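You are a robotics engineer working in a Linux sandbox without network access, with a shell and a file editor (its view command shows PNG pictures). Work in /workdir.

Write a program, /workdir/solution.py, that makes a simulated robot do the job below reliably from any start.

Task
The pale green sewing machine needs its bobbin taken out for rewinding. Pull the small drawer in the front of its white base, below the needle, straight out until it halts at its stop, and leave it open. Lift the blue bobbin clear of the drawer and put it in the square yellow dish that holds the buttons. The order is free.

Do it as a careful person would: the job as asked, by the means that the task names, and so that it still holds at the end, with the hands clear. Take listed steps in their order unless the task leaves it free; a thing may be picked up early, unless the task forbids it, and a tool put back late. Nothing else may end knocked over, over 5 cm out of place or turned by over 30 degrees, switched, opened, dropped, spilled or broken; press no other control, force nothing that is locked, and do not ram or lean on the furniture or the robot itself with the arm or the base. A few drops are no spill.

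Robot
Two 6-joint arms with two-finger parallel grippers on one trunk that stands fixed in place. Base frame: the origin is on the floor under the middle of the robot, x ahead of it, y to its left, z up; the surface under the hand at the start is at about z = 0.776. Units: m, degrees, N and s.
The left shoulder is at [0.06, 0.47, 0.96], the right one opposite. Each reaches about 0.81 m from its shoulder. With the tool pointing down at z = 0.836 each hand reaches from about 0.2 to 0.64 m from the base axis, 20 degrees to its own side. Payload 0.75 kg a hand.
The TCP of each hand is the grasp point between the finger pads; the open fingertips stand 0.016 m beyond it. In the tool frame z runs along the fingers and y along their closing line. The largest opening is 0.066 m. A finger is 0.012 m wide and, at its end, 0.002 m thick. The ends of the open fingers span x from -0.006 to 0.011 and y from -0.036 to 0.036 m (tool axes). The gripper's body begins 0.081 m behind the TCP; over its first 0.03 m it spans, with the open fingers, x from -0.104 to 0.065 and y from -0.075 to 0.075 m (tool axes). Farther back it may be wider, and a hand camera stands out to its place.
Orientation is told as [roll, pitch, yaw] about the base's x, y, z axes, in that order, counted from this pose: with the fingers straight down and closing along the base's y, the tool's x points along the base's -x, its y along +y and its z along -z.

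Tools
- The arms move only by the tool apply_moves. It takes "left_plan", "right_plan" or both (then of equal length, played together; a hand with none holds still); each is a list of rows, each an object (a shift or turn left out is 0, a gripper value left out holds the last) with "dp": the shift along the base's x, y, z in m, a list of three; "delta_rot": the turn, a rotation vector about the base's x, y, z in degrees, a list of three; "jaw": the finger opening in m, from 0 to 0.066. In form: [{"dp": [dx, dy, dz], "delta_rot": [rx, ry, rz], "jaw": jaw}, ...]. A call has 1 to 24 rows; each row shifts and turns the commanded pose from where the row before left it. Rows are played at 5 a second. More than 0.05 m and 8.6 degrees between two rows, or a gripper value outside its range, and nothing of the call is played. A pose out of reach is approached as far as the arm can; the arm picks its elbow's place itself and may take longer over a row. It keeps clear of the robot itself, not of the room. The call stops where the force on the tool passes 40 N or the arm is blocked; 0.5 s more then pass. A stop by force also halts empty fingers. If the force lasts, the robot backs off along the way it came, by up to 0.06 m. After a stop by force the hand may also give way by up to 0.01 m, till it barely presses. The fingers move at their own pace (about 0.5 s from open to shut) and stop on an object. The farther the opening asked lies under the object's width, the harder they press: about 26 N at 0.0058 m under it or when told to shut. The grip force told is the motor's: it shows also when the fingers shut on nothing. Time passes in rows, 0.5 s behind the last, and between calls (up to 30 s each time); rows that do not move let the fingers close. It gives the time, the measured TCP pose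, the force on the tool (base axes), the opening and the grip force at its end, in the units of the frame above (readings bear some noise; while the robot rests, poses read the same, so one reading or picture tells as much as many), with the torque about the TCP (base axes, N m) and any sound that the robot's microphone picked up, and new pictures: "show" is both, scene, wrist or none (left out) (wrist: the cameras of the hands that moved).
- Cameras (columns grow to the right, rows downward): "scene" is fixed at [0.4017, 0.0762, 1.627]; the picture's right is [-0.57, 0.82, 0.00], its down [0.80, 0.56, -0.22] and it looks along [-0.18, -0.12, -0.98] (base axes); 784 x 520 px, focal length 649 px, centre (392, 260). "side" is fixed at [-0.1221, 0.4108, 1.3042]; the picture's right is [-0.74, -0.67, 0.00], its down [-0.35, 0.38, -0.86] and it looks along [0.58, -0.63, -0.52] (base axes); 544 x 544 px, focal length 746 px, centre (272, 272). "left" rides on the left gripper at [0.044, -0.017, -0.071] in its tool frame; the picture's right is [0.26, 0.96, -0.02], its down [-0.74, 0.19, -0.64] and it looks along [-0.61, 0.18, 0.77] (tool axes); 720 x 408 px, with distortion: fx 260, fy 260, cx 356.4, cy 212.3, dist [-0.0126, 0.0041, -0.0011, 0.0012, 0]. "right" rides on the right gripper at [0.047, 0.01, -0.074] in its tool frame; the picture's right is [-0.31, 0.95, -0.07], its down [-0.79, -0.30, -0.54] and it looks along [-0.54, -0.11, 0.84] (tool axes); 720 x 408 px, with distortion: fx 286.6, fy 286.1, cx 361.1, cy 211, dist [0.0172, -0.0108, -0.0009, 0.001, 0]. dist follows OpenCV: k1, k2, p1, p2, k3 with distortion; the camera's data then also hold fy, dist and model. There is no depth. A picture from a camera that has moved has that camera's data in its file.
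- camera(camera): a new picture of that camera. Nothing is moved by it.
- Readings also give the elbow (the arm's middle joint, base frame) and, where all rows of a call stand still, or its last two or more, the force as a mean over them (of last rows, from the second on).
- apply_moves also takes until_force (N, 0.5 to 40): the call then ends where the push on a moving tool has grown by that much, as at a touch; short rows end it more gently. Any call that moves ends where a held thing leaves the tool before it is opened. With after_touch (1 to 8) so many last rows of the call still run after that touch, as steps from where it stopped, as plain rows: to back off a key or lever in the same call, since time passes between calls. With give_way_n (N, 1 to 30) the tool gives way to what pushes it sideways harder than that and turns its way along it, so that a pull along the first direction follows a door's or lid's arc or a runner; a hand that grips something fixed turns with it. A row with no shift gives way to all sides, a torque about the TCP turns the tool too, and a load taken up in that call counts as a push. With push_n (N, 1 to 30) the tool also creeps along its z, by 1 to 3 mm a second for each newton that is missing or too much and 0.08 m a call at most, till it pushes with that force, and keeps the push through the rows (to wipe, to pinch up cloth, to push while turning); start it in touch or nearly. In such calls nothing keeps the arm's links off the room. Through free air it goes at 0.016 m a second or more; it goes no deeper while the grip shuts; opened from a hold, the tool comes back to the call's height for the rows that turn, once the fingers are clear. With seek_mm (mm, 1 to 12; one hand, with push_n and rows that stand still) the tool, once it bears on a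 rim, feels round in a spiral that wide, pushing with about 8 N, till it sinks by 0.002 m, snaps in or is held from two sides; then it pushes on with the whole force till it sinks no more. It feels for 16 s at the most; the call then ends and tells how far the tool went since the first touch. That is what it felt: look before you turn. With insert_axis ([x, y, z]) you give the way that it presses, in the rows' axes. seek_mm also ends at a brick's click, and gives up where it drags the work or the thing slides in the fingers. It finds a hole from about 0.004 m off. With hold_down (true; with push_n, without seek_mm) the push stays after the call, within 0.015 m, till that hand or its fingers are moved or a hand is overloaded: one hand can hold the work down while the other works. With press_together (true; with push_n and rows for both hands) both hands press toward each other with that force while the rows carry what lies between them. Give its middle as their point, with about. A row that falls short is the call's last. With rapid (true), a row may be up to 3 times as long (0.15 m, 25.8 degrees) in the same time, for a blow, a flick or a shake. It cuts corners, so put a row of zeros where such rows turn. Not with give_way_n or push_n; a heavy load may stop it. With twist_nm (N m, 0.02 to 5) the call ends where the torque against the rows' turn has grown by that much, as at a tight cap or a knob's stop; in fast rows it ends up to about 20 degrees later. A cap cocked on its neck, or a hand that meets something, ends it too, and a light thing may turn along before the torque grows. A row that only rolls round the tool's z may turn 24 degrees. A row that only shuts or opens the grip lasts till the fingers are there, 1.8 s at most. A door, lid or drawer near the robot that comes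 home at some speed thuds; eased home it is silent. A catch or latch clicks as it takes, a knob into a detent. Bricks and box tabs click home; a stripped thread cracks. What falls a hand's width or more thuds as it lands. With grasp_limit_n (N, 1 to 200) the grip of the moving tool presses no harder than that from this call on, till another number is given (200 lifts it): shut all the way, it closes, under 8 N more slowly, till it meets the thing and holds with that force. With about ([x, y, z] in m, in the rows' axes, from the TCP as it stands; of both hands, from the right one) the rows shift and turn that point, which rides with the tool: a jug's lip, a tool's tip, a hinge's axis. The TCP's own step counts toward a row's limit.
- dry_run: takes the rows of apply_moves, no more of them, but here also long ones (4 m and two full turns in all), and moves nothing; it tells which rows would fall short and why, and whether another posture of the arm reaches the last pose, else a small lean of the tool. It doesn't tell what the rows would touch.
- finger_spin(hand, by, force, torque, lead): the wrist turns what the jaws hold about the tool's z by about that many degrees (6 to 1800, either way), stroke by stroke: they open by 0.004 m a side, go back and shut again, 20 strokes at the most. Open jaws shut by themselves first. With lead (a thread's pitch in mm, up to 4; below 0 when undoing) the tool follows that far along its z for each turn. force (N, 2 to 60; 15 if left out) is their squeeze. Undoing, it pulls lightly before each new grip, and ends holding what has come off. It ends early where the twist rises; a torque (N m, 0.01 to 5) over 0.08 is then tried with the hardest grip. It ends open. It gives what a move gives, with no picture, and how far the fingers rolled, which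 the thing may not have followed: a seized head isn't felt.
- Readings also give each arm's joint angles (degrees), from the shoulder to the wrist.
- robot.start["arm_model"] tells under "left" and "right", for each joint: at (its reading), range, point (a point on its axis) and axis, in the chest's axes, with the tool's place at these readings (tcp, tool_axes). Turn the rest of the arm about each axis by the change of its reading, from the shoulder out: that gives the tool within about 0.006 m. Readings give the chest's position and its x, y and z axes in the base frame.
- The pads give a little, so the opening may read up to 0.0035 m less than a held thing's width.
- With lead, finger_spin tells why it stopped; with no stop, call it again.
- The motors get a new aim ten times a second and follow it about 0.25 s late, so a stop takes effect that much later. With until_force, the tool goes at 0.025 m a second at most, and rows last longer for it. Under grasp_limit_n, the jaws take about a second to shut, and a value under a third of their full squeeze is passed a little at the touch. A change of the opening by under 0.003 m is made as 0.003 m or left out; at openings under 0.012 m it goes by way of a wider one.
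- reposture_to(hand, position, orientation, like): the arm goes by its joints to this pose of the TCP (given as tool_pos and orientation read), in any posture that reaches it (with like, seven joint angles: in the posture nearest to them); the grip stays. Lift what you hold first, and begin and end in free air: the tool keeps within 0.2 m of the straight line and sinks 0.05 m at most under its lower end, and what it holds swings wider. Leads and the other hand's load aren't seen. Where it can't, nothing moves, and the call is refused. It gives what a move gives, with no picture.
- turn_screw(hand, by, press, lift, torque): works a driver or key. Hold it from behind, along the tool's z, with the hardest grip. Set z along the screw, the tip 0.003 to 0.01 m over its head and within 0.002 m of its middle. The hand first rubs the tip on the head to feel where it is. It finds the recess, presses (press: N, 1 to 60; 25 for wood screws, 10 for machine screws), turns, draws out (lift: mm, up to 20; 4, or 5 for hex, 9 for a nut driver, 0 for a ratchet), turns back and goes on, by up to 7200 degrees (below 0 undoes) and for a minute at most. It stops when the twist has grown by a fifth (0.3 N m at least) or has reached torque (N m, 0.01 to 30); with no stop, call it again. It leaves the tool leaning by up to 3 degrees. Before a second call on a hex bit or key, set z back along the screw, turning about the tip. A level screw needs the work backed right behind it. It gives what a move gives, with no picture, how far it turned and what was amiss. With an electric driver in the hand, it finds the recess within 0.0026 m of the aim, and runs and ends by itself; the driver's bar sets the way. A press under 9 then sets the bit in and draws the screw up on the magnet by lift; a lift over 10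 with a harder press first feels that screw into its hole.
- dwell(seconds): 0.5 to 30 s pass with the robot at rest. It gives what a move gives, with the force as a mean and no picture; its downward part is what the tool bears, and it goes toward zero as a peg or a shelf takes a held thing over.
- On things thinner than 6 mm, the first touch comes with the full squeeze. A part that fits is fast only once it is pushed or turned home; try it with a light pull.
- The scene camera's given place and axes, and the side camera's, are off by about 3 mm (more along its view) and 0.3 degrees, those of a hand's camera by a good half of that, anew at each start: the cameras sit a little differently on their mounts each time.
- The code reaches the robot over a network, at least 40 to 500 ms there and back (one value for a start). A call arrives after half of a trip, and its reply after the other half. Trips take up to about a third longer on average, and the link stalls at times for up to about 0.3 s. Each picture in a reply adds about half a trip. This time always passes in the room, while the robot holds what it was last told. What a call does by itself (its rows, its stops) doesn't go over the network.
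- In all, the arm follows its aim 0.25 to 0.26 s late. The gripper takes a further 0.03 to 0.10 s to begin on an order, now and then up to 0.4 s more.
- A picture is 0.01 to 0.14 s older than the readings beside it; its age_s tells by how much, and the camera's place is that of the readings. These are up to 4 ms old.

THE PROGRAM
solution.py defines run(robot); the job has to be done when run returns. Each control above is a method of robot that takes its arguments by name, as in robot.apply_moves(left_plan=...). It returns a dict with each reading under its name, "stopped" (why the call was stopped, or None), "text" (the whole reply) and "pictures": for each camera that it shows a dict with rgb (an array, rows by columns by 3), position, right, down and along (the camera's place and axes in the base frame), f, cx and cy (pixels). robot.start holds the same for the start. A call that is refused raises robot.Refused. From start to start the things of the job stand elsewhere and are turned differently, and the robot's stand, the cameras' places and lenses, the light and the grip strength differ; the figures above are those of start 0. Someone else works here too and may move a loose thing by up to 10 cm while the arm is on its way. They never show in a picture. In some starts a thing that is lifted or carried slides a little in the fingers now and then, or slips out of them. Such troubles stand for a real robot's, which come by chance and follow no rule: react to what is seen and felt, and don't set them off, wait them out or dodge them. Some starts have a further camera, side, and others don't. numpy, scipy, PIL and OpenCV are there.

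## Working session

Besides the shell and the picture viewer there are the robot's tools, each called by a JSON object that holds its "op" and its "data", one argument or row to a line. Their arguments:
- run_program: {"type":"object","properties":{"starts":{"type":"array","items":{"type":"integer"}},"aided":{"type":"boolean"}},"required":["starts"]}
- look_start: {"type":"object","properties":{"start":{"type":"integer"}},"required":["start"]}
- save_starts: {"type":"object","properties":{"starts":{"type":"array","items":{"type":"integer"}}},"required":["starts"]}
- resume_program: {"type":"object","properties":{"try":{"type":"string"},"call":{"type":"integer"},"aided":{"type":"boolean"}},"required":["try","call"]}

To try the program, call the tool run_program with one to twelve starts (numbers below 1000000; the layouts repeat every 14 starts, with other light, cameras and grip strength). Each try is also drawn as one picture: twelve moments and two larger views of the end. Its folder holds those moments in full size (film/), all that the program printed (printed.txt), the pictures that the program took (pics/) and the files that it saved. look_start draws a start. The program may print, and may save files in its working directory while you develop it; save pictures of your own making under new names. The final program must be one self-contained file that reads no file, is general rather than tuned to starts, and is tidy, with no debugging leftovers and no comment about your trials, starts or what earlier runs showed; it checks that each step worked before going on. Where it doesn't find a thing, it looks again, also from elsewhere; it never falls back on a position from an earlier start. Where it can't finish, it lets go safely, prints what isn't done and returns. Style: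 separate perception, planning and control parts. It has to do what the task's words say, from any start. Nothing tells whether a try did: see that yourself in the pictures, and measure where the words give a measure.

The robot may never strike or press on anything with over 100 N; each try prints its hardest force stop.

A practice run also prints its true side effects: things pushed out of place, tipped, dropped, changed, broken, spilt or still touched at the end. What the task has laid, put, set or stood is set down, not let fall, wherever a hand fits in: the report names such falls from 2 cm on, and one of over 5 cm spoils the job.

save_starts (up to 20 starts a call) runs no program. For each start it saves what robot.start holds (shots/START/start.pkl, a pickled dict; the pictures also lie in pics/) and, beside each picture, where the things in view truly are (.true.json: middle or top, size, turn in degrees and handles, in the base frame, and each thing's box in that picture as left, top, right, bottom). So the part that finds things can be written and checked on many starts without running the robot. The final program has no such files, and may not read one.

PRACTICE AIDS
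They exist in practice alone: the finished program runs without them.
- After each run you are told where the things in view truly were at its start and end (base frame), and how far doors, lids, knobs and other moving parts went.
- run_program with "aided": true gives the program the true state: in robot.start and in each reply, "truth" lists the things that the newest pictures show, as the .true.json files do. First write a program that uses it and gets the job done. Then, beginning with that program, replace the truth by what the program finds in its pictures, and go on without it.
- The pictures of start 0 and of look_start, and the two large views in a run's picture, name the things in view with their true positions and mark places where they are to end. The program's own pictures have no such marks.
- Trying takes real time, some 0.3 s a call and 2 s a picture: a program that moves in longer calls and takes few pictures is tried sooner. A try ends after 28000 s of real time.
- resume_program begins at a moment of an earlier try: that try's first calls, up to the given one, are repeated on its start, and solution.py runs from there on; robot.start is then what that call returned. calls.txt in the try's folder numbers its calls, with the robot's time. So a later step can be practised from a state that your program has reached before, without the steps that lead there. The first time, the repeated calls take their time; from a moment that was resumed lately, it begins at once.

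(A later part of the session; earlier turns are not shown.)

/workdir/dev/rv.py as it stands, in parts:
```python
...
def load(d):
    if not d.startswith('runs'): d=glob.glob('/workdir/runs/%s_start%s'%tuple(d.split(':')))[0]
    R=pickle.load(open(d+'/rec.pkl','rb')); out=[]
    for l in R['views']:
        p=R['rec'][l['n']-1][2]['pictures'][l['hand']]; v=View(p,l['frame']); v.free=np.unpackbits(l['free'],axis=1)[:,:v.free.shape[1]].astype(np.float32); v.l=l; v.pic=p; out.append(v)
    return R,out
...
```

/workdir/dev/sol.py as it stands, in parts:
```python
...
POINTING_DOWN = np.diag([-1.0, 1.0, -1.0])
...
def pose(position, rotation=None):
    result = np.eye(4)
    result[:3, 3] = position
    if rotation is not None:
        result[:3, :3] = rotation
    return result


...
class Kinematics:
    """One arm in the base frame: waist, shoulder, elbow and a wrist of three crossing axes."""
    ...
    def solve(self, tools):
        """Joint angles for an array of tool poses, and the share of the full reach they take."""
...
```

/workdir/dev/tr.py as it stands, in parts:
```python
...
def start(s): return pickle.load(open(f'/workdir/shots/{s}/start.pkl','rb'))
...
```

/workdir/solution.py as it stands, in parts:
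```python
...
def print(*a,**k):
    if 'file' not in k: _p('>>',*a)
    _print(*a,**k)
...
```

{"op": "run_program", "data": {
  "starts": [312,313,314],
  "aided": true
}}

```text
start 312: the program ran to its end; ended at 208 s after 76 calls; force stops 0; side effects: none; picture: runs/025_start312/film.png
truly, at the start (base frame, m): sewing machine bobbin drawer middle [0.471, 0.005, 0.801], slid to 0.0 (shut 0.0, open 0.055); fitted bobbin middle [0.47, 0.009, 0.802], turned 177.0 degrees; button saucer top [0.338, -0.102, 0.785], turned -57.0 degrees; sewing machine start button middle [0.464, -0.241, 0.881], slid to -0.0 (shut 0.0, open 0.003); sewing machine bobbin winder middle [0.532, -0.263, 1.059], slid to 0.0 (shut 0.0, open 0.02); sewing machine power switch middle [0.451, -0.295, 0.878], turned to -0.0 degrees (shut 0.0, open 36.0); sewing machine hand wheel middle [0.516, -0.346, 0.991], turned to 0.0 degrees (shut 0.0, open 360.0); sewing machine middle [0.534, -0.127, 0.923], turned -96.0 degrees; sewing button middle [0.329, -0.138, 0.788], turned -57.0 degrees; sewing button middle [0.372, -0.11, 0.788], turned -57.0 degrees; button saucer middle [0.338, -0.102, 0.792], turned -57.0 degrees; sewing button middle [0.303, -0.093, 0.788], turned -57.0 degrees; sewing button middle [0.346, -0.066, 0.788], turned -57.0 degrees; sewing machine needle bar middle [0.541, -0.003, 0.898], slid to -0.0 (shut 0.0, open 0.012); sewing machine presser foot middle [0.566, 0.037, 0.898], slid to 0.0 (shut 0.0, open 0.012); thread spool middle [0.348, -0.42, 0.803], turned 84.0 degrees
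truly, at the end (base frame, m): sewing machine bobbin drawer middle [0.416, 0.01, 0.801], slid to 0.055 (shut 0.0, open 0.055); fitted bobbin middle [0.338, -0.104, 0.791], turned 103.0 degrees; button saucer top [0.338, -0.102, 0.785], turned -57.0 degrees; thread spool middle [0.348, -0.42, 0.803], turned 84.0 degrees; empty bobbin middle [0.362, -0.482, 0.787], turned 84.0 degrees; sewing machine hand wheel middle [0.516, -0.346, 0.991], turned to 0.0 degrees (shut 0.0, open 360.0); denim patch middle [0.462, 0.244, 0.783], its own corners [[0.533, 0.173, 0.784], [0.532, 0.311, 0.783], [0.394, 0.313, 0.783], [0.396, 0.176, 0.784]], 100% lying open; sewing machine power switch middle [0.451, -0.295, 0.878], turned to -0.0 degrees (shut 0.0, open 36.0); sewing machine bobbin winder middle [0.532, -0.263, 1.059], slid to 0.0 (shut 0.0, open 0.02); water distiller start button middle [0.33, -0.845, 0.884], slid to -0.0 (shut 0.0, open 0.003); sewing machine start button middle [0.464, -0.241, 0.881], slid to -0.0 (shut 0.0, open 0.003); handkerchief middle [0.515, 0.45, 0.782], its own corners [[0.595, 0.331, 0.784], [0.634, 0.524, 0.782], [0.44, 0.564, 0.784], [0.401, 0.371, 0.784]], 100% lying open; sewing machine presser foot middle [0.566, 0.037, 0.898], slid to 0.0 (shut 0.0, open 0.012); sewing machine needle bar middle [0.541, -0.003, 0.898], slid to -0.0 (shut 0.0, open 0.012); distilled water jug middle [0.376, -0.913, 0.927], turned 104.0 degrees; sewing button middle [0.347, -0.066, 0.788], turned -57.0 degrees
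truly, parts that move: sewing machine bobbin drawer slides from 0 (shut) to 55 (open) mm: 0 at the start, 0 to 55 on the way, 55 at the end; sewing machine start button slides from 0 (shut) to 3 (open) mm: -0 at the start, -0 to -0 on the way, -0 at the end; sewing machine bobbin winder slides from 0 (shut) to 20 (open) mm: 0 at the start, 0 to 0 on the way, 0 at the end; sewing machine power switch turns from 0 (shut) to 36 (open) degrees: -0 at the start, -0 to -0 on the way, -0 at the end; sewing machine hand wheel turns from 0 (shut) to 360 (open) degrees: 0 at the start, 0 to 0 on the way, 0 at the end; sewing machine needle bar slides from 0 (shut) to 12 (open) mm: -0 at the start, -0 to -0 on the way, -0 at the end; sewing machine presser foot slides from 0 (shut) to 12 (open) mm: 0 at the start, 0 to 0 on the way, 0 at the end; water distiller start button slides from 0 (shut) to 3 (open) mm: -0 at the start, -0 to -0 on the way, -0 at the end
Done: the drawer is open to its stop and the bobbin lies in the dish.

start 313: the program ran to its end; ended at 710 s after 251 calls; force stops 0; side effects: none; picture: runs/025_start313/film.png
truly, at the start (base frame, m): sewing machine bobbin drawer middle [0.472, 0.058, 0.792], slid to 0.0 (shut 0.0, open 0.055); fitted bobbin middle [0.481, 0.071, 0.793], turned 6.0 degrees; button saucer top [0.35, -0.195, 0.776], turned 163.0 degrees; sewing machine presser foot middle [0.568, 0.092, 0.889], slid to 0.0 (shut 0.0, open 0.012); sewing machine needle bar middle [0.543, 0.052, 0.889], slid to -0.0 (shut 0.0, open 0.012); denim patch middle [0.459, 0.297, 0.774], its own corners [[0.532, 0.227, 0.775], [0.527, 0.365, 0.774], [0.39, 0.365, 0.774], [0.395, 0.228, 0.775]], 100% lying open; sewing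 machine bobbin winder middle [0.539, -0.208, 1.05], slid to 0.0 (shut 0.0, open 0.02); sewing machine start button middle [0.471, -0.188, 0.872], slid to -0.0 (shut 0.0, open 0.003); sewing button middle [0.333, -0.161, 0.779], turned 163.0 degrees; sewing machine power switch middle [0.459, -0.242, 0.869], turned to -0.0 degrees (shut 0.0, open 36.0); sewing button middle [0.318, -0.211, 0.779], turned 163.0 degrees; button saucer middle [0.35, -0.195, 0.783], turned 163.0 degrees; sewing button middle [0.384, -0.179, 0.779], turned 163.0 degrees; sewing machine hand wheel middle [0.525, -0.291, 0.982], turned to 0.0 degrees (shut 0.0, open 360.0); sewing machine middle [0.538, -0.073, 0.914], turned -95.0 degrees; sewing button middle [0.367, -0.229, 0.779], turned 163.0 degrees
truly, at the end (base frame, m): sewing machine bobbin drawer middle [0.418, 0.063, 0.792], slid to 0.055 (shut 0.0, open 0.055); fitted bobbin middle [0.35, -0.193, 0.782], turned -72.0 degrees; button saucer top [0.351, -0.194, 0.776], turned 163.0 degrees; thread spool middle [0.358, -0.369, 0.794], turned 85.0 degrees; empty bobbin middle [0.373, -0.43, 0.778], turned 85.0 degrees; sewing machine hand wheel middle [0.525, -0.291, 0.982], turned to 0.0 degrees (shut 0.0, open 360.0); denim patch middle [0.459, 0.297, 0.774], its own corners [[0.532, 0.227, 0.775], [0.527, 0.365, 0.774], [0.39, 0.365, 0.774], [0.395, 0.228, 0.775]], 100% lying open; sewing machine power switch middle [0.459, -0.242, 0.869], turned to -0.0 degrees (shut 0.0, open 36.0); sewing machine bobbin winder middle [0.539, -0.208, 1.05], slid to 0.0 (shut 0.0, open 0.02); water distiller start button middle [0.349, -0.795, 0.875], slid to -0.0 (shut 0.0, open 0.003); sewing button middle [0.368, -0.228, 0.779], turned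 163.0 degrees; sewing button middle [0.319, -0.211, 0.779], turned 163.0 degrees; sewing machine start button middle [0.471, -0.188, 0.872], slid to -0.0 (shut 0.0, open 0.003); handkerchief middle [0.508, 0.504, 0.773], its own corners [[0.59, 0.386, 0.775], [0.626, 0.581, 0.773], [0.431, 0.617, 0.775], [0.395, 0.423, 0.775]], 100% lying open; button saucer middle [0.351, -0.194, 0.783], turned 163.0 degrees; sewing machine presser foot middle [0.568, 0.092, 0.889], slid to 0.0 (shut 0.0, open 0.012)
truly, parts that move: sewing machine bobbin drawer slides from 0 (shut) to 55 (open) mm: 0 at the start, 0 to 55 on the way, 55 at the end; sewing machine presser foot slides from 0 (shut) to 12 (open) mm: 0 at the start, 0 to 0 on the way, 0 at the end; sewing machine needle bar slides from 0 (shut) to 12 (open) mm: -0 at the start, -0 to -0 on the way, -0 at the end; sewing machine bobbin winder slides from 0 (shut) to 20 (open) mm: 0 at the start, 0 to 0 on the way, 0 at the end; sewing machine start button slides from 0 (shut) to 3 (open) mm: -0 at the start, -0 to -0 on the way, -0 at the end; sewing machine power switch turns from 0 (shut) to 36 (open) degrees: -0 at the start, -0 to -0 on the way, -0 at the end; sewing machine hand wheel turns from 0 (shut) to 360 (open) degrees: 0 at the start, 0 to 0 on the way, 0 at the end; water distiller start button slides from 0 (shut) to 3 (open) mm: -0 at the start, -0 to -0 on the way, -0 at the end
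Setback: the drawer has slid back from its stop
Done: the drawer is open to its stop and the bobbin lies in the dish.

start 314: the program ran to its end; ended at 260 s after 113 calls; force stops 0; side effects: none; picture: runs/025_start314/film.png
truly, at the start (base frame, m): sewing machine bobbin drawer middle [0.578, 0.012, 0.796], slid to 0.0 (shut 0.0, open 0.055); button saucer top [0.458, -0.209, 0.779], turned -79.0 degrees; sewing button middle [0.431, -0.189, 0.782], turned -79.0 degrees; sewing button middle [0.437, -0.238, 0.782], turned -79.0 degrees; button saucer middle [0.458, -0.209, 0.786], turned -79.0 degrees; sewing button middle [0.478, -0.181, 0.782], turned -79.0 degrees; sewing button middle [0.485, -0.229, 0.782], turned -79.0 degrees; sewing machine start button middle [0.598, -0.232, 0.876], slid to -0.0 (shut 0.0, open 0.003); sewing machine power switch middle [0.591, -0.287, 0.873], turned to -0.0 degrees (shut 0.0, open 36.0); sewing machine middle [0.655, -0.112, 0.918], turned -90.0 degrees; sewing machine hand wheel middle [0.662, -0.331, 0.986], turned to 0.0 degrees (shut 0.0, open 360.0); thread spool middle [0.503, -0.423, 0.797], turned 90.0 degrees; denim patch middle [0.543, 0.249, 0.778], its own corners [[0.622, 0.186, 0.779], [0.605, 0.323, 0.778], [0.468, 0.31, 0.778], [0.485, 0.174, 0.779]], 100% lying open; sewing machine needle bar middle [0.649, 0.013, 0.893], slid to -0.0 (shut 0.0, open 0.012); sewing machine presser foot middle [0.67, 0.055, 0.893], slid to 0.0 (shut 0.0, open 0.012); empty bobbin middle [0.523, -0.483, 0.782], turned 90.0 degrees
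truly, at the end (base frame, m): sewing machine bobbin drawer middle [0.523, 0.012, 0.796], slid to 0.0546 (shut 0.0, open 0.055); fitted bobbin middle [0.46, -0.207, 0.786], turned -128.0 degrees; button saucer top [0.46, -0.208, 0.779], turned -79.0 degrees; thread spool middle [0.503, -0.423, 0.797], turned 90.0 degrees; empty bobbin middle [0.523, -0.483, 0.782], turned 90.0 degrees; denim patch middle [0.543, 0.249, 0.778], its own corners [[0.622, 0.186, 0.779], [0.605, 0.323, 0.778], [0.468, 0.31, 0.778], [0.485, 0.174, 0.779]], 100% lying open; sewing button middle [0.439, -0.236, 0.782], turned -79.0 degrees; sewing machine power switch middle [0.591, -0.287, 0.873], turned to -0.0 degrees (shut 0.0, open 36.0); handkerchief middle [0.573, 0.46, 0.777], its own corners [[0.666, 0.35, 0.778], [0.684, 0.547, 0.777], [0.486, 0.565, 0.778], [0.468, 0.369, 0.779]], 100% lying open; sewing button middle [0.487, -0.227, 0.782], turned -79.0 degrees; button saucer middle [0.46, -0.208, 0.786], turned -79.0 degrees
truly, parts that move: sewing machine bobbin drawer slides from 0 (shut) to 55 (open) mm: 0 at the start, 0 to 55 on the way, 54.6 at the end; sewing machine start button slides from 0 (shut) to 3 (open) mm: -0 at the start, -0 to -0 on the way, -0 at the end; sewing machine power switch turns from 0 (shut) to 36 (open) degrees: -0 at the start, -0 to -0 on the way, -0 at the end; sewing machine hand wheel turns from 0 (shut) to 360 (open) degrees: 0 at the start, 0 to 0 on the way, 0 at the end; sewing machine needle bar slides from 0 (shut) to 12 (open) mm: -0 at the start, -0 to -0 on the way, -0 at the end; sewing machine presser foot slides from 0 (shut) to 12 (open) mm: 0 at the start, 0 to 0 on the way, 0 at the end; water distiller start button slides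 from 0 (shut) to 3 (open) mm: -0 at the start, -0 to -0 on the way, -0 at the end; purple buttons drawer slides from 0 (shut) to 115 (open) mm: 0 at the start, 0 to 0 on the way, 0 at the end
Done: the drawer is open to its stop and the bobbin lies in the dish.
```

```bash
cd /workdir && cat > dev/probe.py <<'E'
def run(robot):
    print(robot.start['text'])
    for c in ('scene','side','left','right'): robot.camera(camera=c)
    print(robot.dwell(seconds=1)['text'])
E
cp dev/probe.py solution.py; cat dev/lg.sh; dev/lg.sh 025 312 30 70 | cut -c1-170
```

```text
#!/bin/bash
# lg.sh RUN START from to : log lines for calls from..to
awk -v a=$3 -v b=$4 '$1+0>=a && $1+0<=b && $1 ~ /^[0-9]+$/' /workdir/runs/$1_start$2/log.txt | grep -v "handle_grip\|logerr\|bite 0.0" | sed 's/ tilt 0//; s/-0\.0/0/g; s/ jaw / j/; s/contact/c/; s/bearings True/B/; s/TRUE/T/; s/  */ /g' | cut -c1-140
 30 go l (-78.7 -0.3 48.7) h0 p30 r0 miss (-0.3 -0.7 0.2) j56.4 c
 31 go l (-79.0 -1.0 72.4) h0 p30 r-0 miss (-1.3 0.9 -2.4) j56.4 c
 32 go l (-50.0 -11.5 78.1) h45 p-10 r-15 miss (-0.3 1.4 -1.3) j66.0 
 33 picture T (-37.1 5.0 21.0)
 33 B q -1.00 ext 54.8 T 54.7 jump (1.4 2.0 -0.4) (0.6 -0.4 0.7)
 33 == fetch_bobbin
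 34 go l (-50.0 -11.5 78.1) h45 p-10 r-15 miss (0.2 0.3 -0.8) j66.0 
 35 picture T (-37.1 5.0 21.0)
 35 B q -1.00 ext 54.7 T 54.7 jump (0.3 0.3 -0.2) (0.1 0.1 0.1)
 35 bobbin (-37.5 4.3 21.0) up c0.91 T (-37.1 5.0 21.0)
 35 bobbin_grip L h180 p-10 r0 j26.2 merit -6.2
 35 bobbin_grip R h-172 p-10 r-12 j26.2 merit -13.4
 35 bobbin_grip L h180 p-10 r0 j26.2 merit -6.2
 36 go l (-74.5 -11.0 77.2) h45 p-10 r-15 miss (0.4 0.5 -0.5) j26.0 
 39 go l (-35.5 4.3 67.1) h180 p-10 r0 miss (-0.5 0.0 -0.6) j26.0 
 40 picture T (-37.1 5.0 21.0)
 40 B q -1.00 ext 55.0 T 54.7 jump (0.6 -1.3 0.4) (-0.5 -0.2 -0.7)
 40 bobbin (-36.4 4.4 21.0) up c0.90 T (-37.1 5.0 21.0)
 41 go l (-34.4 4.4 46.1) h180 p-10 r0 miss (0.6 -0.5 1.7) j26.0 
 42 go l (-34.4 4.4 46.1) h180 p-10 r0 miss (-0.1 -0.2 -0.8) j26.0 
 43 picture T (-37.1 5.0 21.0)
 43 B q -1.00 ext 54.8 T 54.7 jump (0.2 0.3 0) (-0.1 -0.2 0.0)
 43 bobbin (-36.3 4.8 21.0) up c0.72 T (-37.1 5.0 21.0)
 44 go l (-34.4 4.8 34.1) h180 p-10 r0 miss (-0.1 0.5 -2.6) j26.0 
 45 go l (-34.4 4.8 34.1) h180 p-10 r0 miss (0.1 -0.3 -1.4) j26.0 
 46 picture T (-37.1 5.0 21.0)
 46 B q -1.00 ext 55.0 T 54.7 jump (0.4 0.3 0.2) (0.0 -0.1 0.1)
 46 bobbin (-36.2 4.7 21.0) up c0.57 T (-37.1 5.0 21.0)
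 47 go l (-34.3 4.7 25.6) h180 p-10 r0 miss (-0.2 0.1 0.2) j26.0 c
 48 creep (-34.1 4.1 22.9)
 49 creep (-34.2 4.1 22.5)
 49 descended (-34.3 4.7 22.1) miss (0.1 -0.6 0.4)
 50 shut (7,) -> 19.2 6.2 (-34.4 5.3 22.6)
 50 bite 9.4
 51 shut () -> 18.4 22.1 (-34.4 5.3 22.6)
 52 go l (-34.4 5.3 36.6) h-180 p-10 r0 miss (-1.5 0.7 -2.3) j18.4 c
 53 go l (-34.4 5.3 47.4) h-180 p-10 r0 miss (-0.8 0.1 -1.9) j18.4 
 53 == deliver_bobbin
 54 go l (-35.3 -19.6 61.5) h180 p-10 r0 miss (-0.5 0.1 0.3) j18.4 
 58 go l (-100.5 -145.4 65.5) h110 p-20 r-4 miss (-0.1 -1.9 1.3) j18.4 
 59 go l (-100.5 -120.4 49.5) h110 p-20 r-4 miss (-0.1 0.9 0.3) j18.4 
 60 picture T (-103.5 -118.6 45.0) tilt 12
 60 dish ('(-99.5 -119.1 1.7)', '(-99.5 -119.1 5.2)', 'c0.65') T (-102.4 -119.5 11.0)
 61 go l (-99.7 -120.5 49.5) h110 p-20 r-4 miss (0.9 1.4 1.9) j18.4 
 62 go l (-99.7 -120.5 21.2) h110 p-20 r-4 miss (-0.3 -0.5 1.5) j18.4 c
 63 urge (0 0 -2.5) -> (-99.6 -121.3 19.5) (4.2 -7.9 5.1)
 64 urge (0 0 -2.5) -> (-100.0 -121.0 17.4) (4.0 -6.7 5.2)
 65 urge (0 0 -2.5) -> (-99.6 -121.5 17.3) (5.6 -10.4 7.6)
 66 urge (0 0 -2.5) -> (-99.0 -122.2 17.2) (5.5 -11.9 9.7)
 67 creep (-99.3 -122.1 17.2)
 68 creep (-99.3 -122.1 17.2)
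 69 open_by (0.007,) -> 25.6 0.1 (-99.3 -122.1 17.2)
 70 go l (-99.3 -122.1 57.8) h110 p-21 r-4 miss (0.2 0.0 -1.2) j25.6 c
 70 == fetch_bobbin
```

{"op": "resume_program", "data": {
  "try": "024_start312",
  "call": 55,
  "aided": true
}}

```text
start 312: the program ran to its end; ended at 142 s after 5 calls; force stops 0; side effects: under bobbin is still touched; picture: runs/026_start312/film.png
truly, at the start (base frame, m): sewing machine bobbin drawer middle [0.471, 0.005, 0.801], slid to 0.0 (shut 0.0, open 0.055); fitted bobbin middle [0.47, 0.009, 0.802], turned 177.0 degrees; button saucer top [0.338, -0.102, 0.785], turned -57.0 degrees; sewing machine start button middle [0.464, -0.241, 0.881], slid to -0.0 (shut 0.0, open 0.003); sewing machine bobbin winder middle [0.532, -0.263, 1.059], slid to 0.0 (shut 0.0, open 0.02); sewing machine power switch middle [0.451, -0.295, 0.878], turned to -0.0 degrees (shut 0.0, open 36.0); sewing machine hand wheel middle [0.516, -0.346, 0.991], turned to 0.0 degrees (shut 0.0, open 360.0); sewing machine middle [0.534, -0.127, 0.923], turned -96.0 degrees; sewing button middle [0.329, -0.138, 0.788], turned -57.0 degrees; sewing button middle [0.372, -0.11, 0.788], turned -57.0 degrees; button saucer middle [0.338, -0.102, 0.792], turned -57.0 degrees; sewing button middle [0.303, -0.093, 0.788], turned -57.0 degrees; sewing button middle [0.346, -0.066, 0.788], turned -57.0 degrees; sewing machine needle bar middle [0.541, -0.003, 0.898], slid to -0.0 (shut 0.0, open 0.012); sewing machine presser foot middle [0.566, 0.037, 0.898], slid to 0.0 (shut 0.0, open 0.012); thread spool middle [0.348, -0.42, 0.803], turned 84.0 degrees
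truly, at the end (base frame, m): sewing machine bobbin drawer middle [0.416, 0.01, 0.801], slid to 0.055 (shut 0.0, open 0.055); fitted bobbin middle [0.408, -0.036, 0.828], turned 174.0 degrees; button saucer top [0.338, -0.102, 0.785], turned -57.0 degrees; sewing button middle [0.346, -0.066, 0.788], turned -57.0 degrees; sewing button middle [0.372, -0.11, 0.788], turned -57.0 degrees; button saucer middle [0.338, -0.102, 0.792], turned -57.0 degrees; sewing button middle [0.303, -0.093, 0.788], turned -57.0 degrees; sewing button middle [0.329, -0.138, 0.788], turned -57.0 degrees; sewing machine needle bar middle [0.541, -0.003, 0.898], slid to -0.0 (shut 0.0, open 0.012); sewing machine presser foot middle [0.566, 0.037, 0.898], slid to 0.0 (shut 0.0, open 0.012); sewing machine middle [0.534, -0.127, 0.923], turned -96.0 degrees; sewing machine start button middle [0.464, -0.241, 0.881], slid to -0.0 (shut 0.0, open 0.003); sewing machine power switch middle [0.451, -0.295, 0.878], turned to -0.0 degrees (shut 0.0, open 36.0); thread spool middle [0.348, -0.42, 0.803], turned 84.0 degrees; empty bobbin middle [0.362, -0.482, 0.787], turned 84.0 degrees; denim patch middle [0.462, 0.244, 0.783], its own corners [[0.533, 0.173, 0.784], [0.532, 0.311, 0.783], [0.394, 0.313, 0.783], [0.396, 0.176, 0.784]], 100% lying open
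truly, parts that move: sewing machine bobbin drawer slides from 0 (shut) to 55 (open) mm: 0 at the start, 0 to 55 on the way, 55 at the end; sewing machine start button slides from 0 (shut) to 3 (open) mm: -0 at the start, -0 to -0 on the way, -0 at the end; sewing machine bobbin winder slides from 0 (shut) to 20 (open) mm: 0 at the start, 0 to 0 on the way, 0 at the end; sewing machine power switch turns from 0 (shut) to 36 (open) degrees: -0 at the start, -0 to -0 on the way, -0 at the end; sewing machine hand wheel turns from 0 (shut) to 360 (open) degrees: 0 at the start, 0 to 0 on the way, 0 at the end; sewing machine needle bar slides from 0 (shut) to 12 (open) mm: -0 at the start, -0 to -0 on the way, -0 at the end; sewing machine presser foot slides from 0 (shut) to 12 (open) mm: 0 at the start, 0 to 0 on the way, 0 at the end; water distiller start button slides from 0 (shut) to 3 (open) mm: -0 at the start, -0 to -0 on the way, -0 at the end
time: 138.2
left_tool_pos: [0.4092, -0.0332, 0.8388]
left_orientation: [-2.6, 10.2, 170.9]
left_ft_force: [-19.0, 30.2, -2.0]
left_mean force: [-11.56, 19.23, -0.05]
left_moment: [-0.31, -0.27, -0.04]
left_gripper_width: 0.0184
left_gripper_force: 19.2
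left_joint angles: [58.3, 63.6, 0.0, 27.3, -9.5, 84.4, -130.1]
left_elbow: [0.215, 0.2189, 1.0399]
right_tool_pos: [0.2932, -0.5273, 1.0445]
right_orientation: [0.3, 1.0, -0.2]
right_ft_force: [12.4, -1.2, 1.7]
right_mean force: [12.13, -1.75, 2.13]
right_moment: [-0.05, -0.41, -0.05]
right_gripper_width: 0.066
right_gripper_force: 0.0
right_joint angles: [-13.9, -21.7, 0.0, 114.9, 0.1, 87.9, -13.7]
right_elbow: [0.006, -0.457, 1.261]
left joints allow a turn about the tool's z of: [40.0, -300.0]
chest position: [0.0001, -0.0, 0.96]
chest axes: [[1.0, 0.0, 0.0], [0.0, 1.0, 0.0], [0.0, 0.0, 1.0]]
time: 141.6
left_tool_pos: [0.4092, -0.0332, 0.8389]
left_orientation: [-2.6, 10.2, 170.9]
left_ft_force: [-18.5, 31.4, -0.5]
left_mean force: [-18.74, 30.72, -1.28]
left_moment: [-0.34, -0.34, -0.03]
left_gripper_width: 0.0184
left_gripper_force: 20.2
left_joint angles: [58.3, 63.7, 0.0, 27.2, -9.5, 84.4, -130.1]
left_elbow: [0.215, 0.2189, 1.0399]
right_tool_pos: [0.2932, -0.5273, 1.0445]
right_orientation: [0.3, 1.0, -0.2]
right_ft_force: [11.8, -1.9, 1.7]
right_mean force: [11.95, -1.67, 2.38]
right_moment: [-0.06, -0.39, -0.05]
right_gripper_width: 0.066
right_gripper_force: 0.0
right_joint angles: [-13.9, -21.7, 0.0, 114.9, 0.1, 87.9, -13.7]
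right_elbow: [0.006, -0.457, 1.261]
chest position: [0.0001, -0.0, 0.96]
chest axes: [[1.0, 0.0, 0.0], [0.0, 1.0, 0.0], [0.0, 0.0, 1.0]]
```

```bash
cd /workdir/dev && cat > t_force.py <<'E'
import glob,pickle,numpy as np,sys
from sol import *
rows=[]
for f in sorted(glob.glob('/workdir/runs/02[2-5]_start*/rec.pkl'))+sorted(glob.glob('/workdir/runs/01[4-6]_start*/rec.pkl')):
    R=pickle.load(open(f,'rb'))
    K={h:Kinematics(R['start'],h) for h in('left','right')}
    for n,k,r in R['rec']:
        if n!='apply_moves' or isinstance(r,str): continue
        for h in K:
            if h+'_plan' in k and len(k[h+'_plan'])>5:
                T=pose(r[h+'_tool_pos'],Rotation.from_euler('xyz',r[h+'_orientation'],degrees=True).as_matrix()@POINTING_DOWN)
                j,s=K[h].solve(T[None])
                rows.append((s[0],r[h+'_joint angles'][3],np.linalg.norm(r[h+'_ft_force']),int(f.split('start')[1].split('/')[0])))
rows=np.array(rows); np.save('force.npy',rows)
for a,b in zip([0,.7,.8,.85,.9,.92,.94,.95,.96,.97,.98],[.7,.8,.85,.9,.92,.94,.95,.96,.97,.98,1]):
    m=(rows[:,0]>=a)&(rows[:,0]<b)
    if m.any(): print(a,b,m.sum(),'elbow %.0f'%rows[m,1].mean(),np.percentile(rows[m,2],[50,90,99,100]).round(1),sorted(set(rows[m,3].astype(int).tolist())) if a>=.94 else '')
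E
python t_force.py; cd ..; python - <<'E'
import cv2,glob,numpy as np
fs=sorted(glob.glob('runs/026_start312/pics/*.png')); print(fs)
ims=[cv2.imread(f) for f in fs if 'right' not in f][-3:]
ims=[cv2.resize(i,None,fx=420/i.shape[0],fy=420/i.shape[0]) for i in ims]
cv2.imwrite('dev/a.png',np.hstack(ims))
E
```

```text
0 0.7 198 elbow 114 [12.7 16.9 18.2 18.7] 
0.7 0.8 457 elbow 93 [15.2 19.3 21.7 24.4] 
0.8 0.85 329 elbow 81 [16.1 21.7 24.4 24.9] 
0.85 0.9 332 elbow 69 [19.5 24.9 26.8 27.5] 
0.9 0.92 141 elbow 60 [19.7 26.8 29.7 30.1] 
0.92 0.94 181 elbow 55 [14.3 30.2 32.2 34. ] 
0.94 0.95 78 elbow 50 [17.6 30.8 34.3 34.5] [7, 20, 22, 103, 105, 107, 109, 200, 201, 202, 203, 204, 206, 207, 210, 312, 314]
0.95 0.96 61 elbow 46 [14.8 32.6 35.4 35.8] [7, 18, 20, 23, 101, 103, 105, 107, 200, 201, 202, 205, 206, 312]
0.96 0.97 37 elbow 42 [25.  34.3 36.4 36.4] [7, 18, 23, 105, 201, 202, 205, 206, 314]
0.97 0.98 7 elbow 37 [34.7 37.4 38.1 38.2] [7, 16, 212, 312]
0.98 1 1 elbow 32 [8.8 8.8 8.8 8.8] [7]
['runs/026_start312/pics/075_scene.png', 'runs/026_start312/pics/076_side.png', 'runs/026_start312/pics/077_left.png', 'runs/026_start312/pics/078_right.png']
```

View /workdir/dev/a.png

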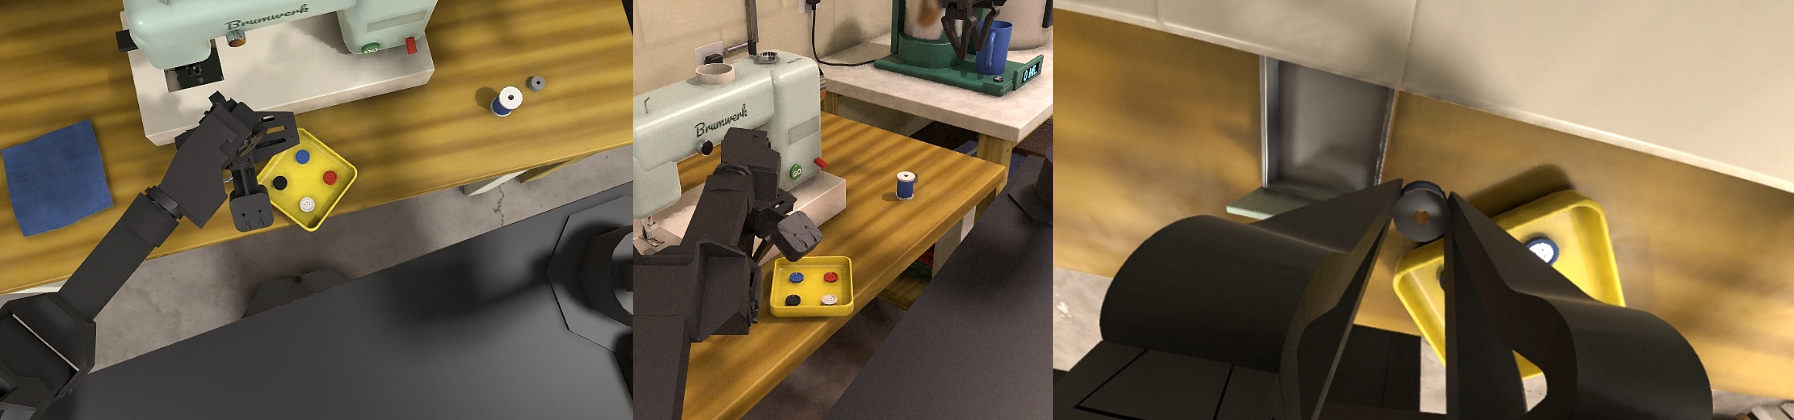

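```bash
cd /workdir && dev/lg.sh 025 313 30 251 | grep -v "urge\|creep\| go \|picture\|B q" | cut -c1-130
```

```text
 31 bobbin (-29.7 13.1 21.0) up c1.00 T (-29.7 13.4 21.0)
 31 bobbin_grip L h8 p30 r4 j26.2 merit -22.8
 31 bobbin_grip R h15 p30 r12 j26.2 merit -21.1
 31 bobbin_grip L h8 p30 r4 j26.2 merit -22.8
 33 bobbin (-30.2 13.1 21.0) up c1.00 T (-29.7 13.4 21.0)
 36 bobbin (-30.6 13.3 21.0) up c0.93 T (-29.7 13.4 21.0)
 38 bobbin (-30.8 13.4 21.0) up c0.40 T (-29.7 13.4 21.0)
 44 descended (-30.7 13.3 30.5) miss (-1.0 -0.7 0.5)
 45 shut (7,) -> 19.2 3.8 (-30.7 12.9 30.9)
 45 bite 1.2
 50 open_by (0.007,) -> 26.2 0.1 (-21.6 -0.2 33.1)
 51 == fetch_bobbin
 53 bobbin (-21.3 1.6 21.0) up c1.00 T (-21.7 2.0 21.0)
 53 bobbin_grip L h-0 p30 r0 j26.2 merit -7.3
 53 bobbin_grip R h15 p30 r4 j26.2 merit -7.0
 53 bobbin_grip L h-0 p30 r0 j26.2 merit -7.3
 55 bobbin (-21.8 1.7 21.0) up c1.00 T (-21.7 2.0 21.0)
 57 bobbin (-22.2 1.9 21.0) up c1.00 T (-21.7 2.0 21.0)
 59 bobbin (-22.5 1.8 21.0) up c0.75 T (-21.7 2.0 21.0)
 63 descended (-22.5 1.8 23.3) miss (-0.2 0.6 -0.4)
 64 shut (7,) -> 19.6 5.3 (-22.5 1.4 22.8)
 64 bite 10.0
 65 shut () -> 18.6 27.4 (-21.6 1.6 23.8)
 67 == deliver_bobbin
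 70 dish ('(-82.6 -263.8 0.4)', '(-82.6 -263.8 3.9)', 'c0.40') T (-82.3 -262.1 11.0)
 79 open_by (0.007,) -> 25.6 0.0 (-58.4 -176.3 10.3)
 80 == fetch_bobbin
 83 bearings False q -1.00 ext 53.8 T 53.5 jump (0.0 0.0 0.0) (0.0 0.0 0.0)
 83 dish ('(-75.1 -263.6 0.8)', '(-75.1 -263.6 4.3)', 'c0.54') T (-82.3 -262.1 11.0)
 83 bobbin None T (-59.4 -177.9 6.0)
 88 dish ('(-84.2 -260.3 3.8)', '(-84.2 -260.3 7.3)', 'c0.65') T (-82.3 -262.1 11.0)
 88 bobbin None T (-59.4 -177.9 6.0)
 90 dish ('(-81.1 -263.4 1.8)', '(-81.1 -263.4 5.3)', 'c0.84') T (-82.3 -262.1 11.0)
 90 bobbin None T (-59.4 -177.9 6.0)
 91 bobbin None T (-59.4 -177.9 6.0)
 91 bobbin None T (-59.4 -177.9 6.0)
 91 bobbin None T (-59.4 -177.9 6.0)
 91 bobbin None T (-59.4 -177.9 6.0)
 91 bobbin None T (-59.4 -177.9 6.0)
 91 bobbin (-59.3 -178.5 5.8) up c0.86 T (-59.4 -177.9 6.0)
 91 suspects ['(-59.3 -178.5 5.8) up c0.86'] T (-59.4 -177.9 6.0)
 99 dish ('(-84.1 -262.3 2.7)', '(-84.1 -262.3 6.2)', 'c0.80') T (-82.3 -262.1 11.0)
 99 bobbin None T (-59.4 -177.9 6.0)
106 dish ('(-83.2 -260.3 3.7)', '(-83.2 -260.3 7.2)', 'c0.67') T (-82.3 -262.1 11.0)
106 bobbin None T (-59.4 -177.9 6.0)
108 dish ('(-81.4 -264.1 0.7)', '(-81.4 -264.1 4.2)', 'c0.83') T (-82.3 -262.1 11.0)
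108 bobbin None T (-59.4 -177.9 6.0)
112 bobbin None T (-59.4 -177.9 6.0)
112 bobbin None T (-59.4 -177.9 6.0)
112 bobbin None T (-59.4 -177.9 6.0)
112 bobbin (-44.8 -496.3 5.8) up c0.96 T (-59.4 -177.9 6.0)
112 bobbin None T (-59.4 -177.9 6.0)
112 bobbin None T (-59.4 -177.9 6.0)
112 bobbin None T (-59.4 -177.9 6.0)
112 bobbin None T (-59.4 -177.9 6.0)
112 bobbin None T (-59.4 -177.9 6.0)
112 bobbin (-63.4 -178.7 5.8) up c1.00 T (-59.4 -177.9 6.0)
112 suspects ['(-63.4 -178.7 5.8) up c1.00', '(-44.8 -496.3 5.8) up c0.96'] T (-59.4 -177.9 6.0)
119 dish ('(-81.6 -262.5 0.7)', '(-81.6 -262.5 4.2)', 'c0.69') T (-82.3 -262.1 11.0)
119 bobbin None T (-59.4 -177.9 6.0)
122 dish ('(-82.8 -259.7 2.4)', '(-82.8 -259.7 5.9)', 'c0.69') T (-82.3 -262.1 11.0)
122 bobbin None T (-59.4 -177.9 6.0)
124 dish ('(-81.6 -264.0 0.3)', '(-81.6 -264.0 3.8)', 'c0.85') T (-82.3 -262.1 11.0)
124 bobbin None T (-59.4 -177.9 6.0)
132 bearings False q -1.00 ext 53.5 T 53.5 jump (0.0 0.0 0.0) (0.0 0.0 0.0)
132 dish None T (-82.3 -262.1 11.0)
132 bobbin None T (-59.4 -177.9 6.0)
135 bearings False q -1.00 ext 53.5 T 53.5 jump (0.0 0.0 0.0) (0.0 0.0 0.0)
135 dish None T (-82.3 -262.1 11.0)
135 bobbin None T (-59.4 -177.9 6.0)
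137 bearings False q -1.00 ext 53.5 T 53.5 jump (0.0 0.0 0.0) (0.0 0.0 0.0)
137 dish None T (-82.3 -262.1 11.0)
137 bobbin None T (-59.4 -177.9 6.0)
137 bobbin None T (-59.4 -177.9 6.0)
137 bobbin None T (-59.4 -177.9 6.0)
137 bobbin (-59.7 -176.0 5.8) up c0.85 T (-59.4 -177.9 6.0)
137 bobbin None T (-59.4 -177.9 6.0)
137 bobbin None T (-59.4 -177.9 6.0)
137 bobbin (-59.7 -176.0 5.8) up c0.87 T (-59.4 -177.9 6.0)
137 suspects ['(-59.7 -176.0 5.8) up c0.85', '(-59.7 -176.0 5.8) up c0.87'] T (-59.4 -177.9 6.0)
140 bearings False q -1.00 ext 53.5 T 53.5 jump (0.0 0.0 0.0) (0.0 0.0 0.0)
140 dish ('(-83.3 -258.0 4.5)', '(-83.3 -258.0 8.0)', 'c0.73') T (-82.3 -262.1 11.0)
140 bobbin (-115.3 -270.0 13.1) (-0.3 1.0 0.0) c0.40 T (-59.4 -177.9 6.0)
145 bearings False q -1.00 ext 53.5 T 53.5 jump (0.0 0.0 0.0) (0.0 0.0 0.0)
145 dish ('(-77.2 -260.5 4.3)', '(-77.2 -260.5 7.8)', 'c0.71') T (-82.3 -262.1 11.0)
145 bobbin None T (-59.4 -177.9 6.0)
148 bearings False q -1.00 ext 53.5 T 53.5 jump (0.0 0.0 0.0) (0.0 0.0 0.0)
148 dish ('(-79.5 -263.8 4.4)', '(-79.5 -263.8 7.9)', 'c0.73') T (-82.3 -262.1 11.0)
148 bobbin None T (-59.4 -177.9 6.0)
151 bobbin None T (-59.4 -177.9 6.0)
154 bobbin None T (-59.4 -177.9 6.0)
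157 bobbin None T (-59.4 -177.9 6.0)
163 bearings False q -1.00 ext 53.4 T 53.5 jump (0.0 0.0 0.0) (0.0 0.0 0.0)
163 dish ('(-107.6 -256.7 1.8)', '(-107.6 -256.7 5.3)', 'c0.74') T (-82.3 -262.1 11.0)
163 bobbin (-84.8 -165.3 5.8) up c0.88 T (-59.4 -177.9 6.0)
163 bobbin None T (-59.4 -177.9 6.0)
163 bobbin (-84.8 -165.3 5.8) up c0.95 T (-59.4 -177.9 6.0)
163 bobbin None T (-59.4 -177.9 6.0)
163 bobbin None T (-59.4 -177.9 6.0)
163 bobbin None T (-59.4 -177.9 6.0)
163 suspects ['(-84.8 -165.3 5.8) up c0.88', '(-84.8 -165.3 5.8) up c0.95'] T (-59.4 -177.9 6.0)
170 dish None T (-82.3 -262.1 11.0)
170 bobbin None T (-59.4 -177.9 6.0)
172 bearings False q -1.00 ext 53.6 T 53.5 jump (0.0 0.0 0.0) (0.0 0.0 0.0)
172 dish ('(-83.3 -261.8 0.1)', '(-83.3 -261.8 3.6)', 'c0.38') T (-82.3 -262.1 11.0)
172 bobbin None T (-59.4 -177.9 6.0)
175 bearings False q -1.00 ext 53.6 T 53.5 jump (0.0 0.0 0.0) (0.0 0.0 0.0)
175 dish ('(-82.1 -263.4 2.7)', '(-82.1 -263.4 6.2)', 'c0.48') T (-82.3 -262.1 11.0)
175 bobbin (-58.2 -178.9 5.8) up c0.64 T (-59.4 -177.9 6.0)
175 bobbin_grip L h-38 p40 r0 j38.2 merit -10.5
175 bobbin_grip R h165 p-0 r0 j30.2 merit -1.0
175 bobbin_grip R h165 p-0 r0 j30.2 merit -1.0
178 bobbin (-58.9 -179.2 5.8) up c0.70 T (-59.4 -177.9 6.0)
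180 bobbin (-59.1 -179.0 5.8) up c0.51 T (-59.4 -177.9 6.0)
182 bobbin (-59.2 -179.0 5.8) up c0.77 T (-59.4 -177.9 6.0)
193 bobbin (-58.6 -179.5 5.8) up c0.95 T (-59.4 -177.9 6.0)
197 descended (-58.6 -179.5 6.2) miss (0.6 0.3 0.2)
198 shut (7,) -> 20.0 5.9 (-58.4 -180.2 5.0)
198 bite 11.6
199 shut () -> 19.2 28.1 (-58.5 -179.8 5.0)
201 == deliver_bobbin
203 dish ('(-82.6 -263.4 1.9)', '(-82.6 -263.4 5.4)', 'c0.34') T (-82.3 -262.1 11.0)
213 open_by (0.007,) -> 25.7 0.0 (-82.2 -261.1 9.9)
214 == fetch_bobbin
216 bearings False q -1.00 ext 53.6 T 53.5 jump (0.0 0.0 0.0) (0.0 0.0 0.0)
216 dish ('(-79.1 -261.1 2.4)', '(-56.9 -267.0 5.9)', 'c0.74') T (-81.4 -261.1 11.0)
216 bobbin (-81.4 -259.2 9.3) up c0.66 T (-82.5 -260.2 10.0)
216 == finish
219 >> Setback: the drawer has slid back from its stop
221 open_by (0.007,) -> 65.7 0.0 (-31.5 -21.4 73.8)
223 == open_drawer
223 bobbin_grip L h-0 p30 r0 j30.2 merit -7.1
223 bobbin_grip R h15 p30 r4 j26.2 merit -9.1
237 shut () -> 44.4 30.2 (-68.9 -0.9 22.4)
242 open_by (0.012,) -> 56.4 0.0 (-71.3 -0.6 22.3)
246 == finish
251 >> Done: the drawer is open to its stop and the bobbin lies in the dish.
251 cpu 119 [[[0.1, 0, -0.3, 0.1, -0.1, 0], [-0.1, 0.1, -0.1, 0.1, 0.2, -0.2]], [[0.1, 0, -0.3, -0.1, 0.2, 0.0], [0, 0.1, -0.2, -0
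```

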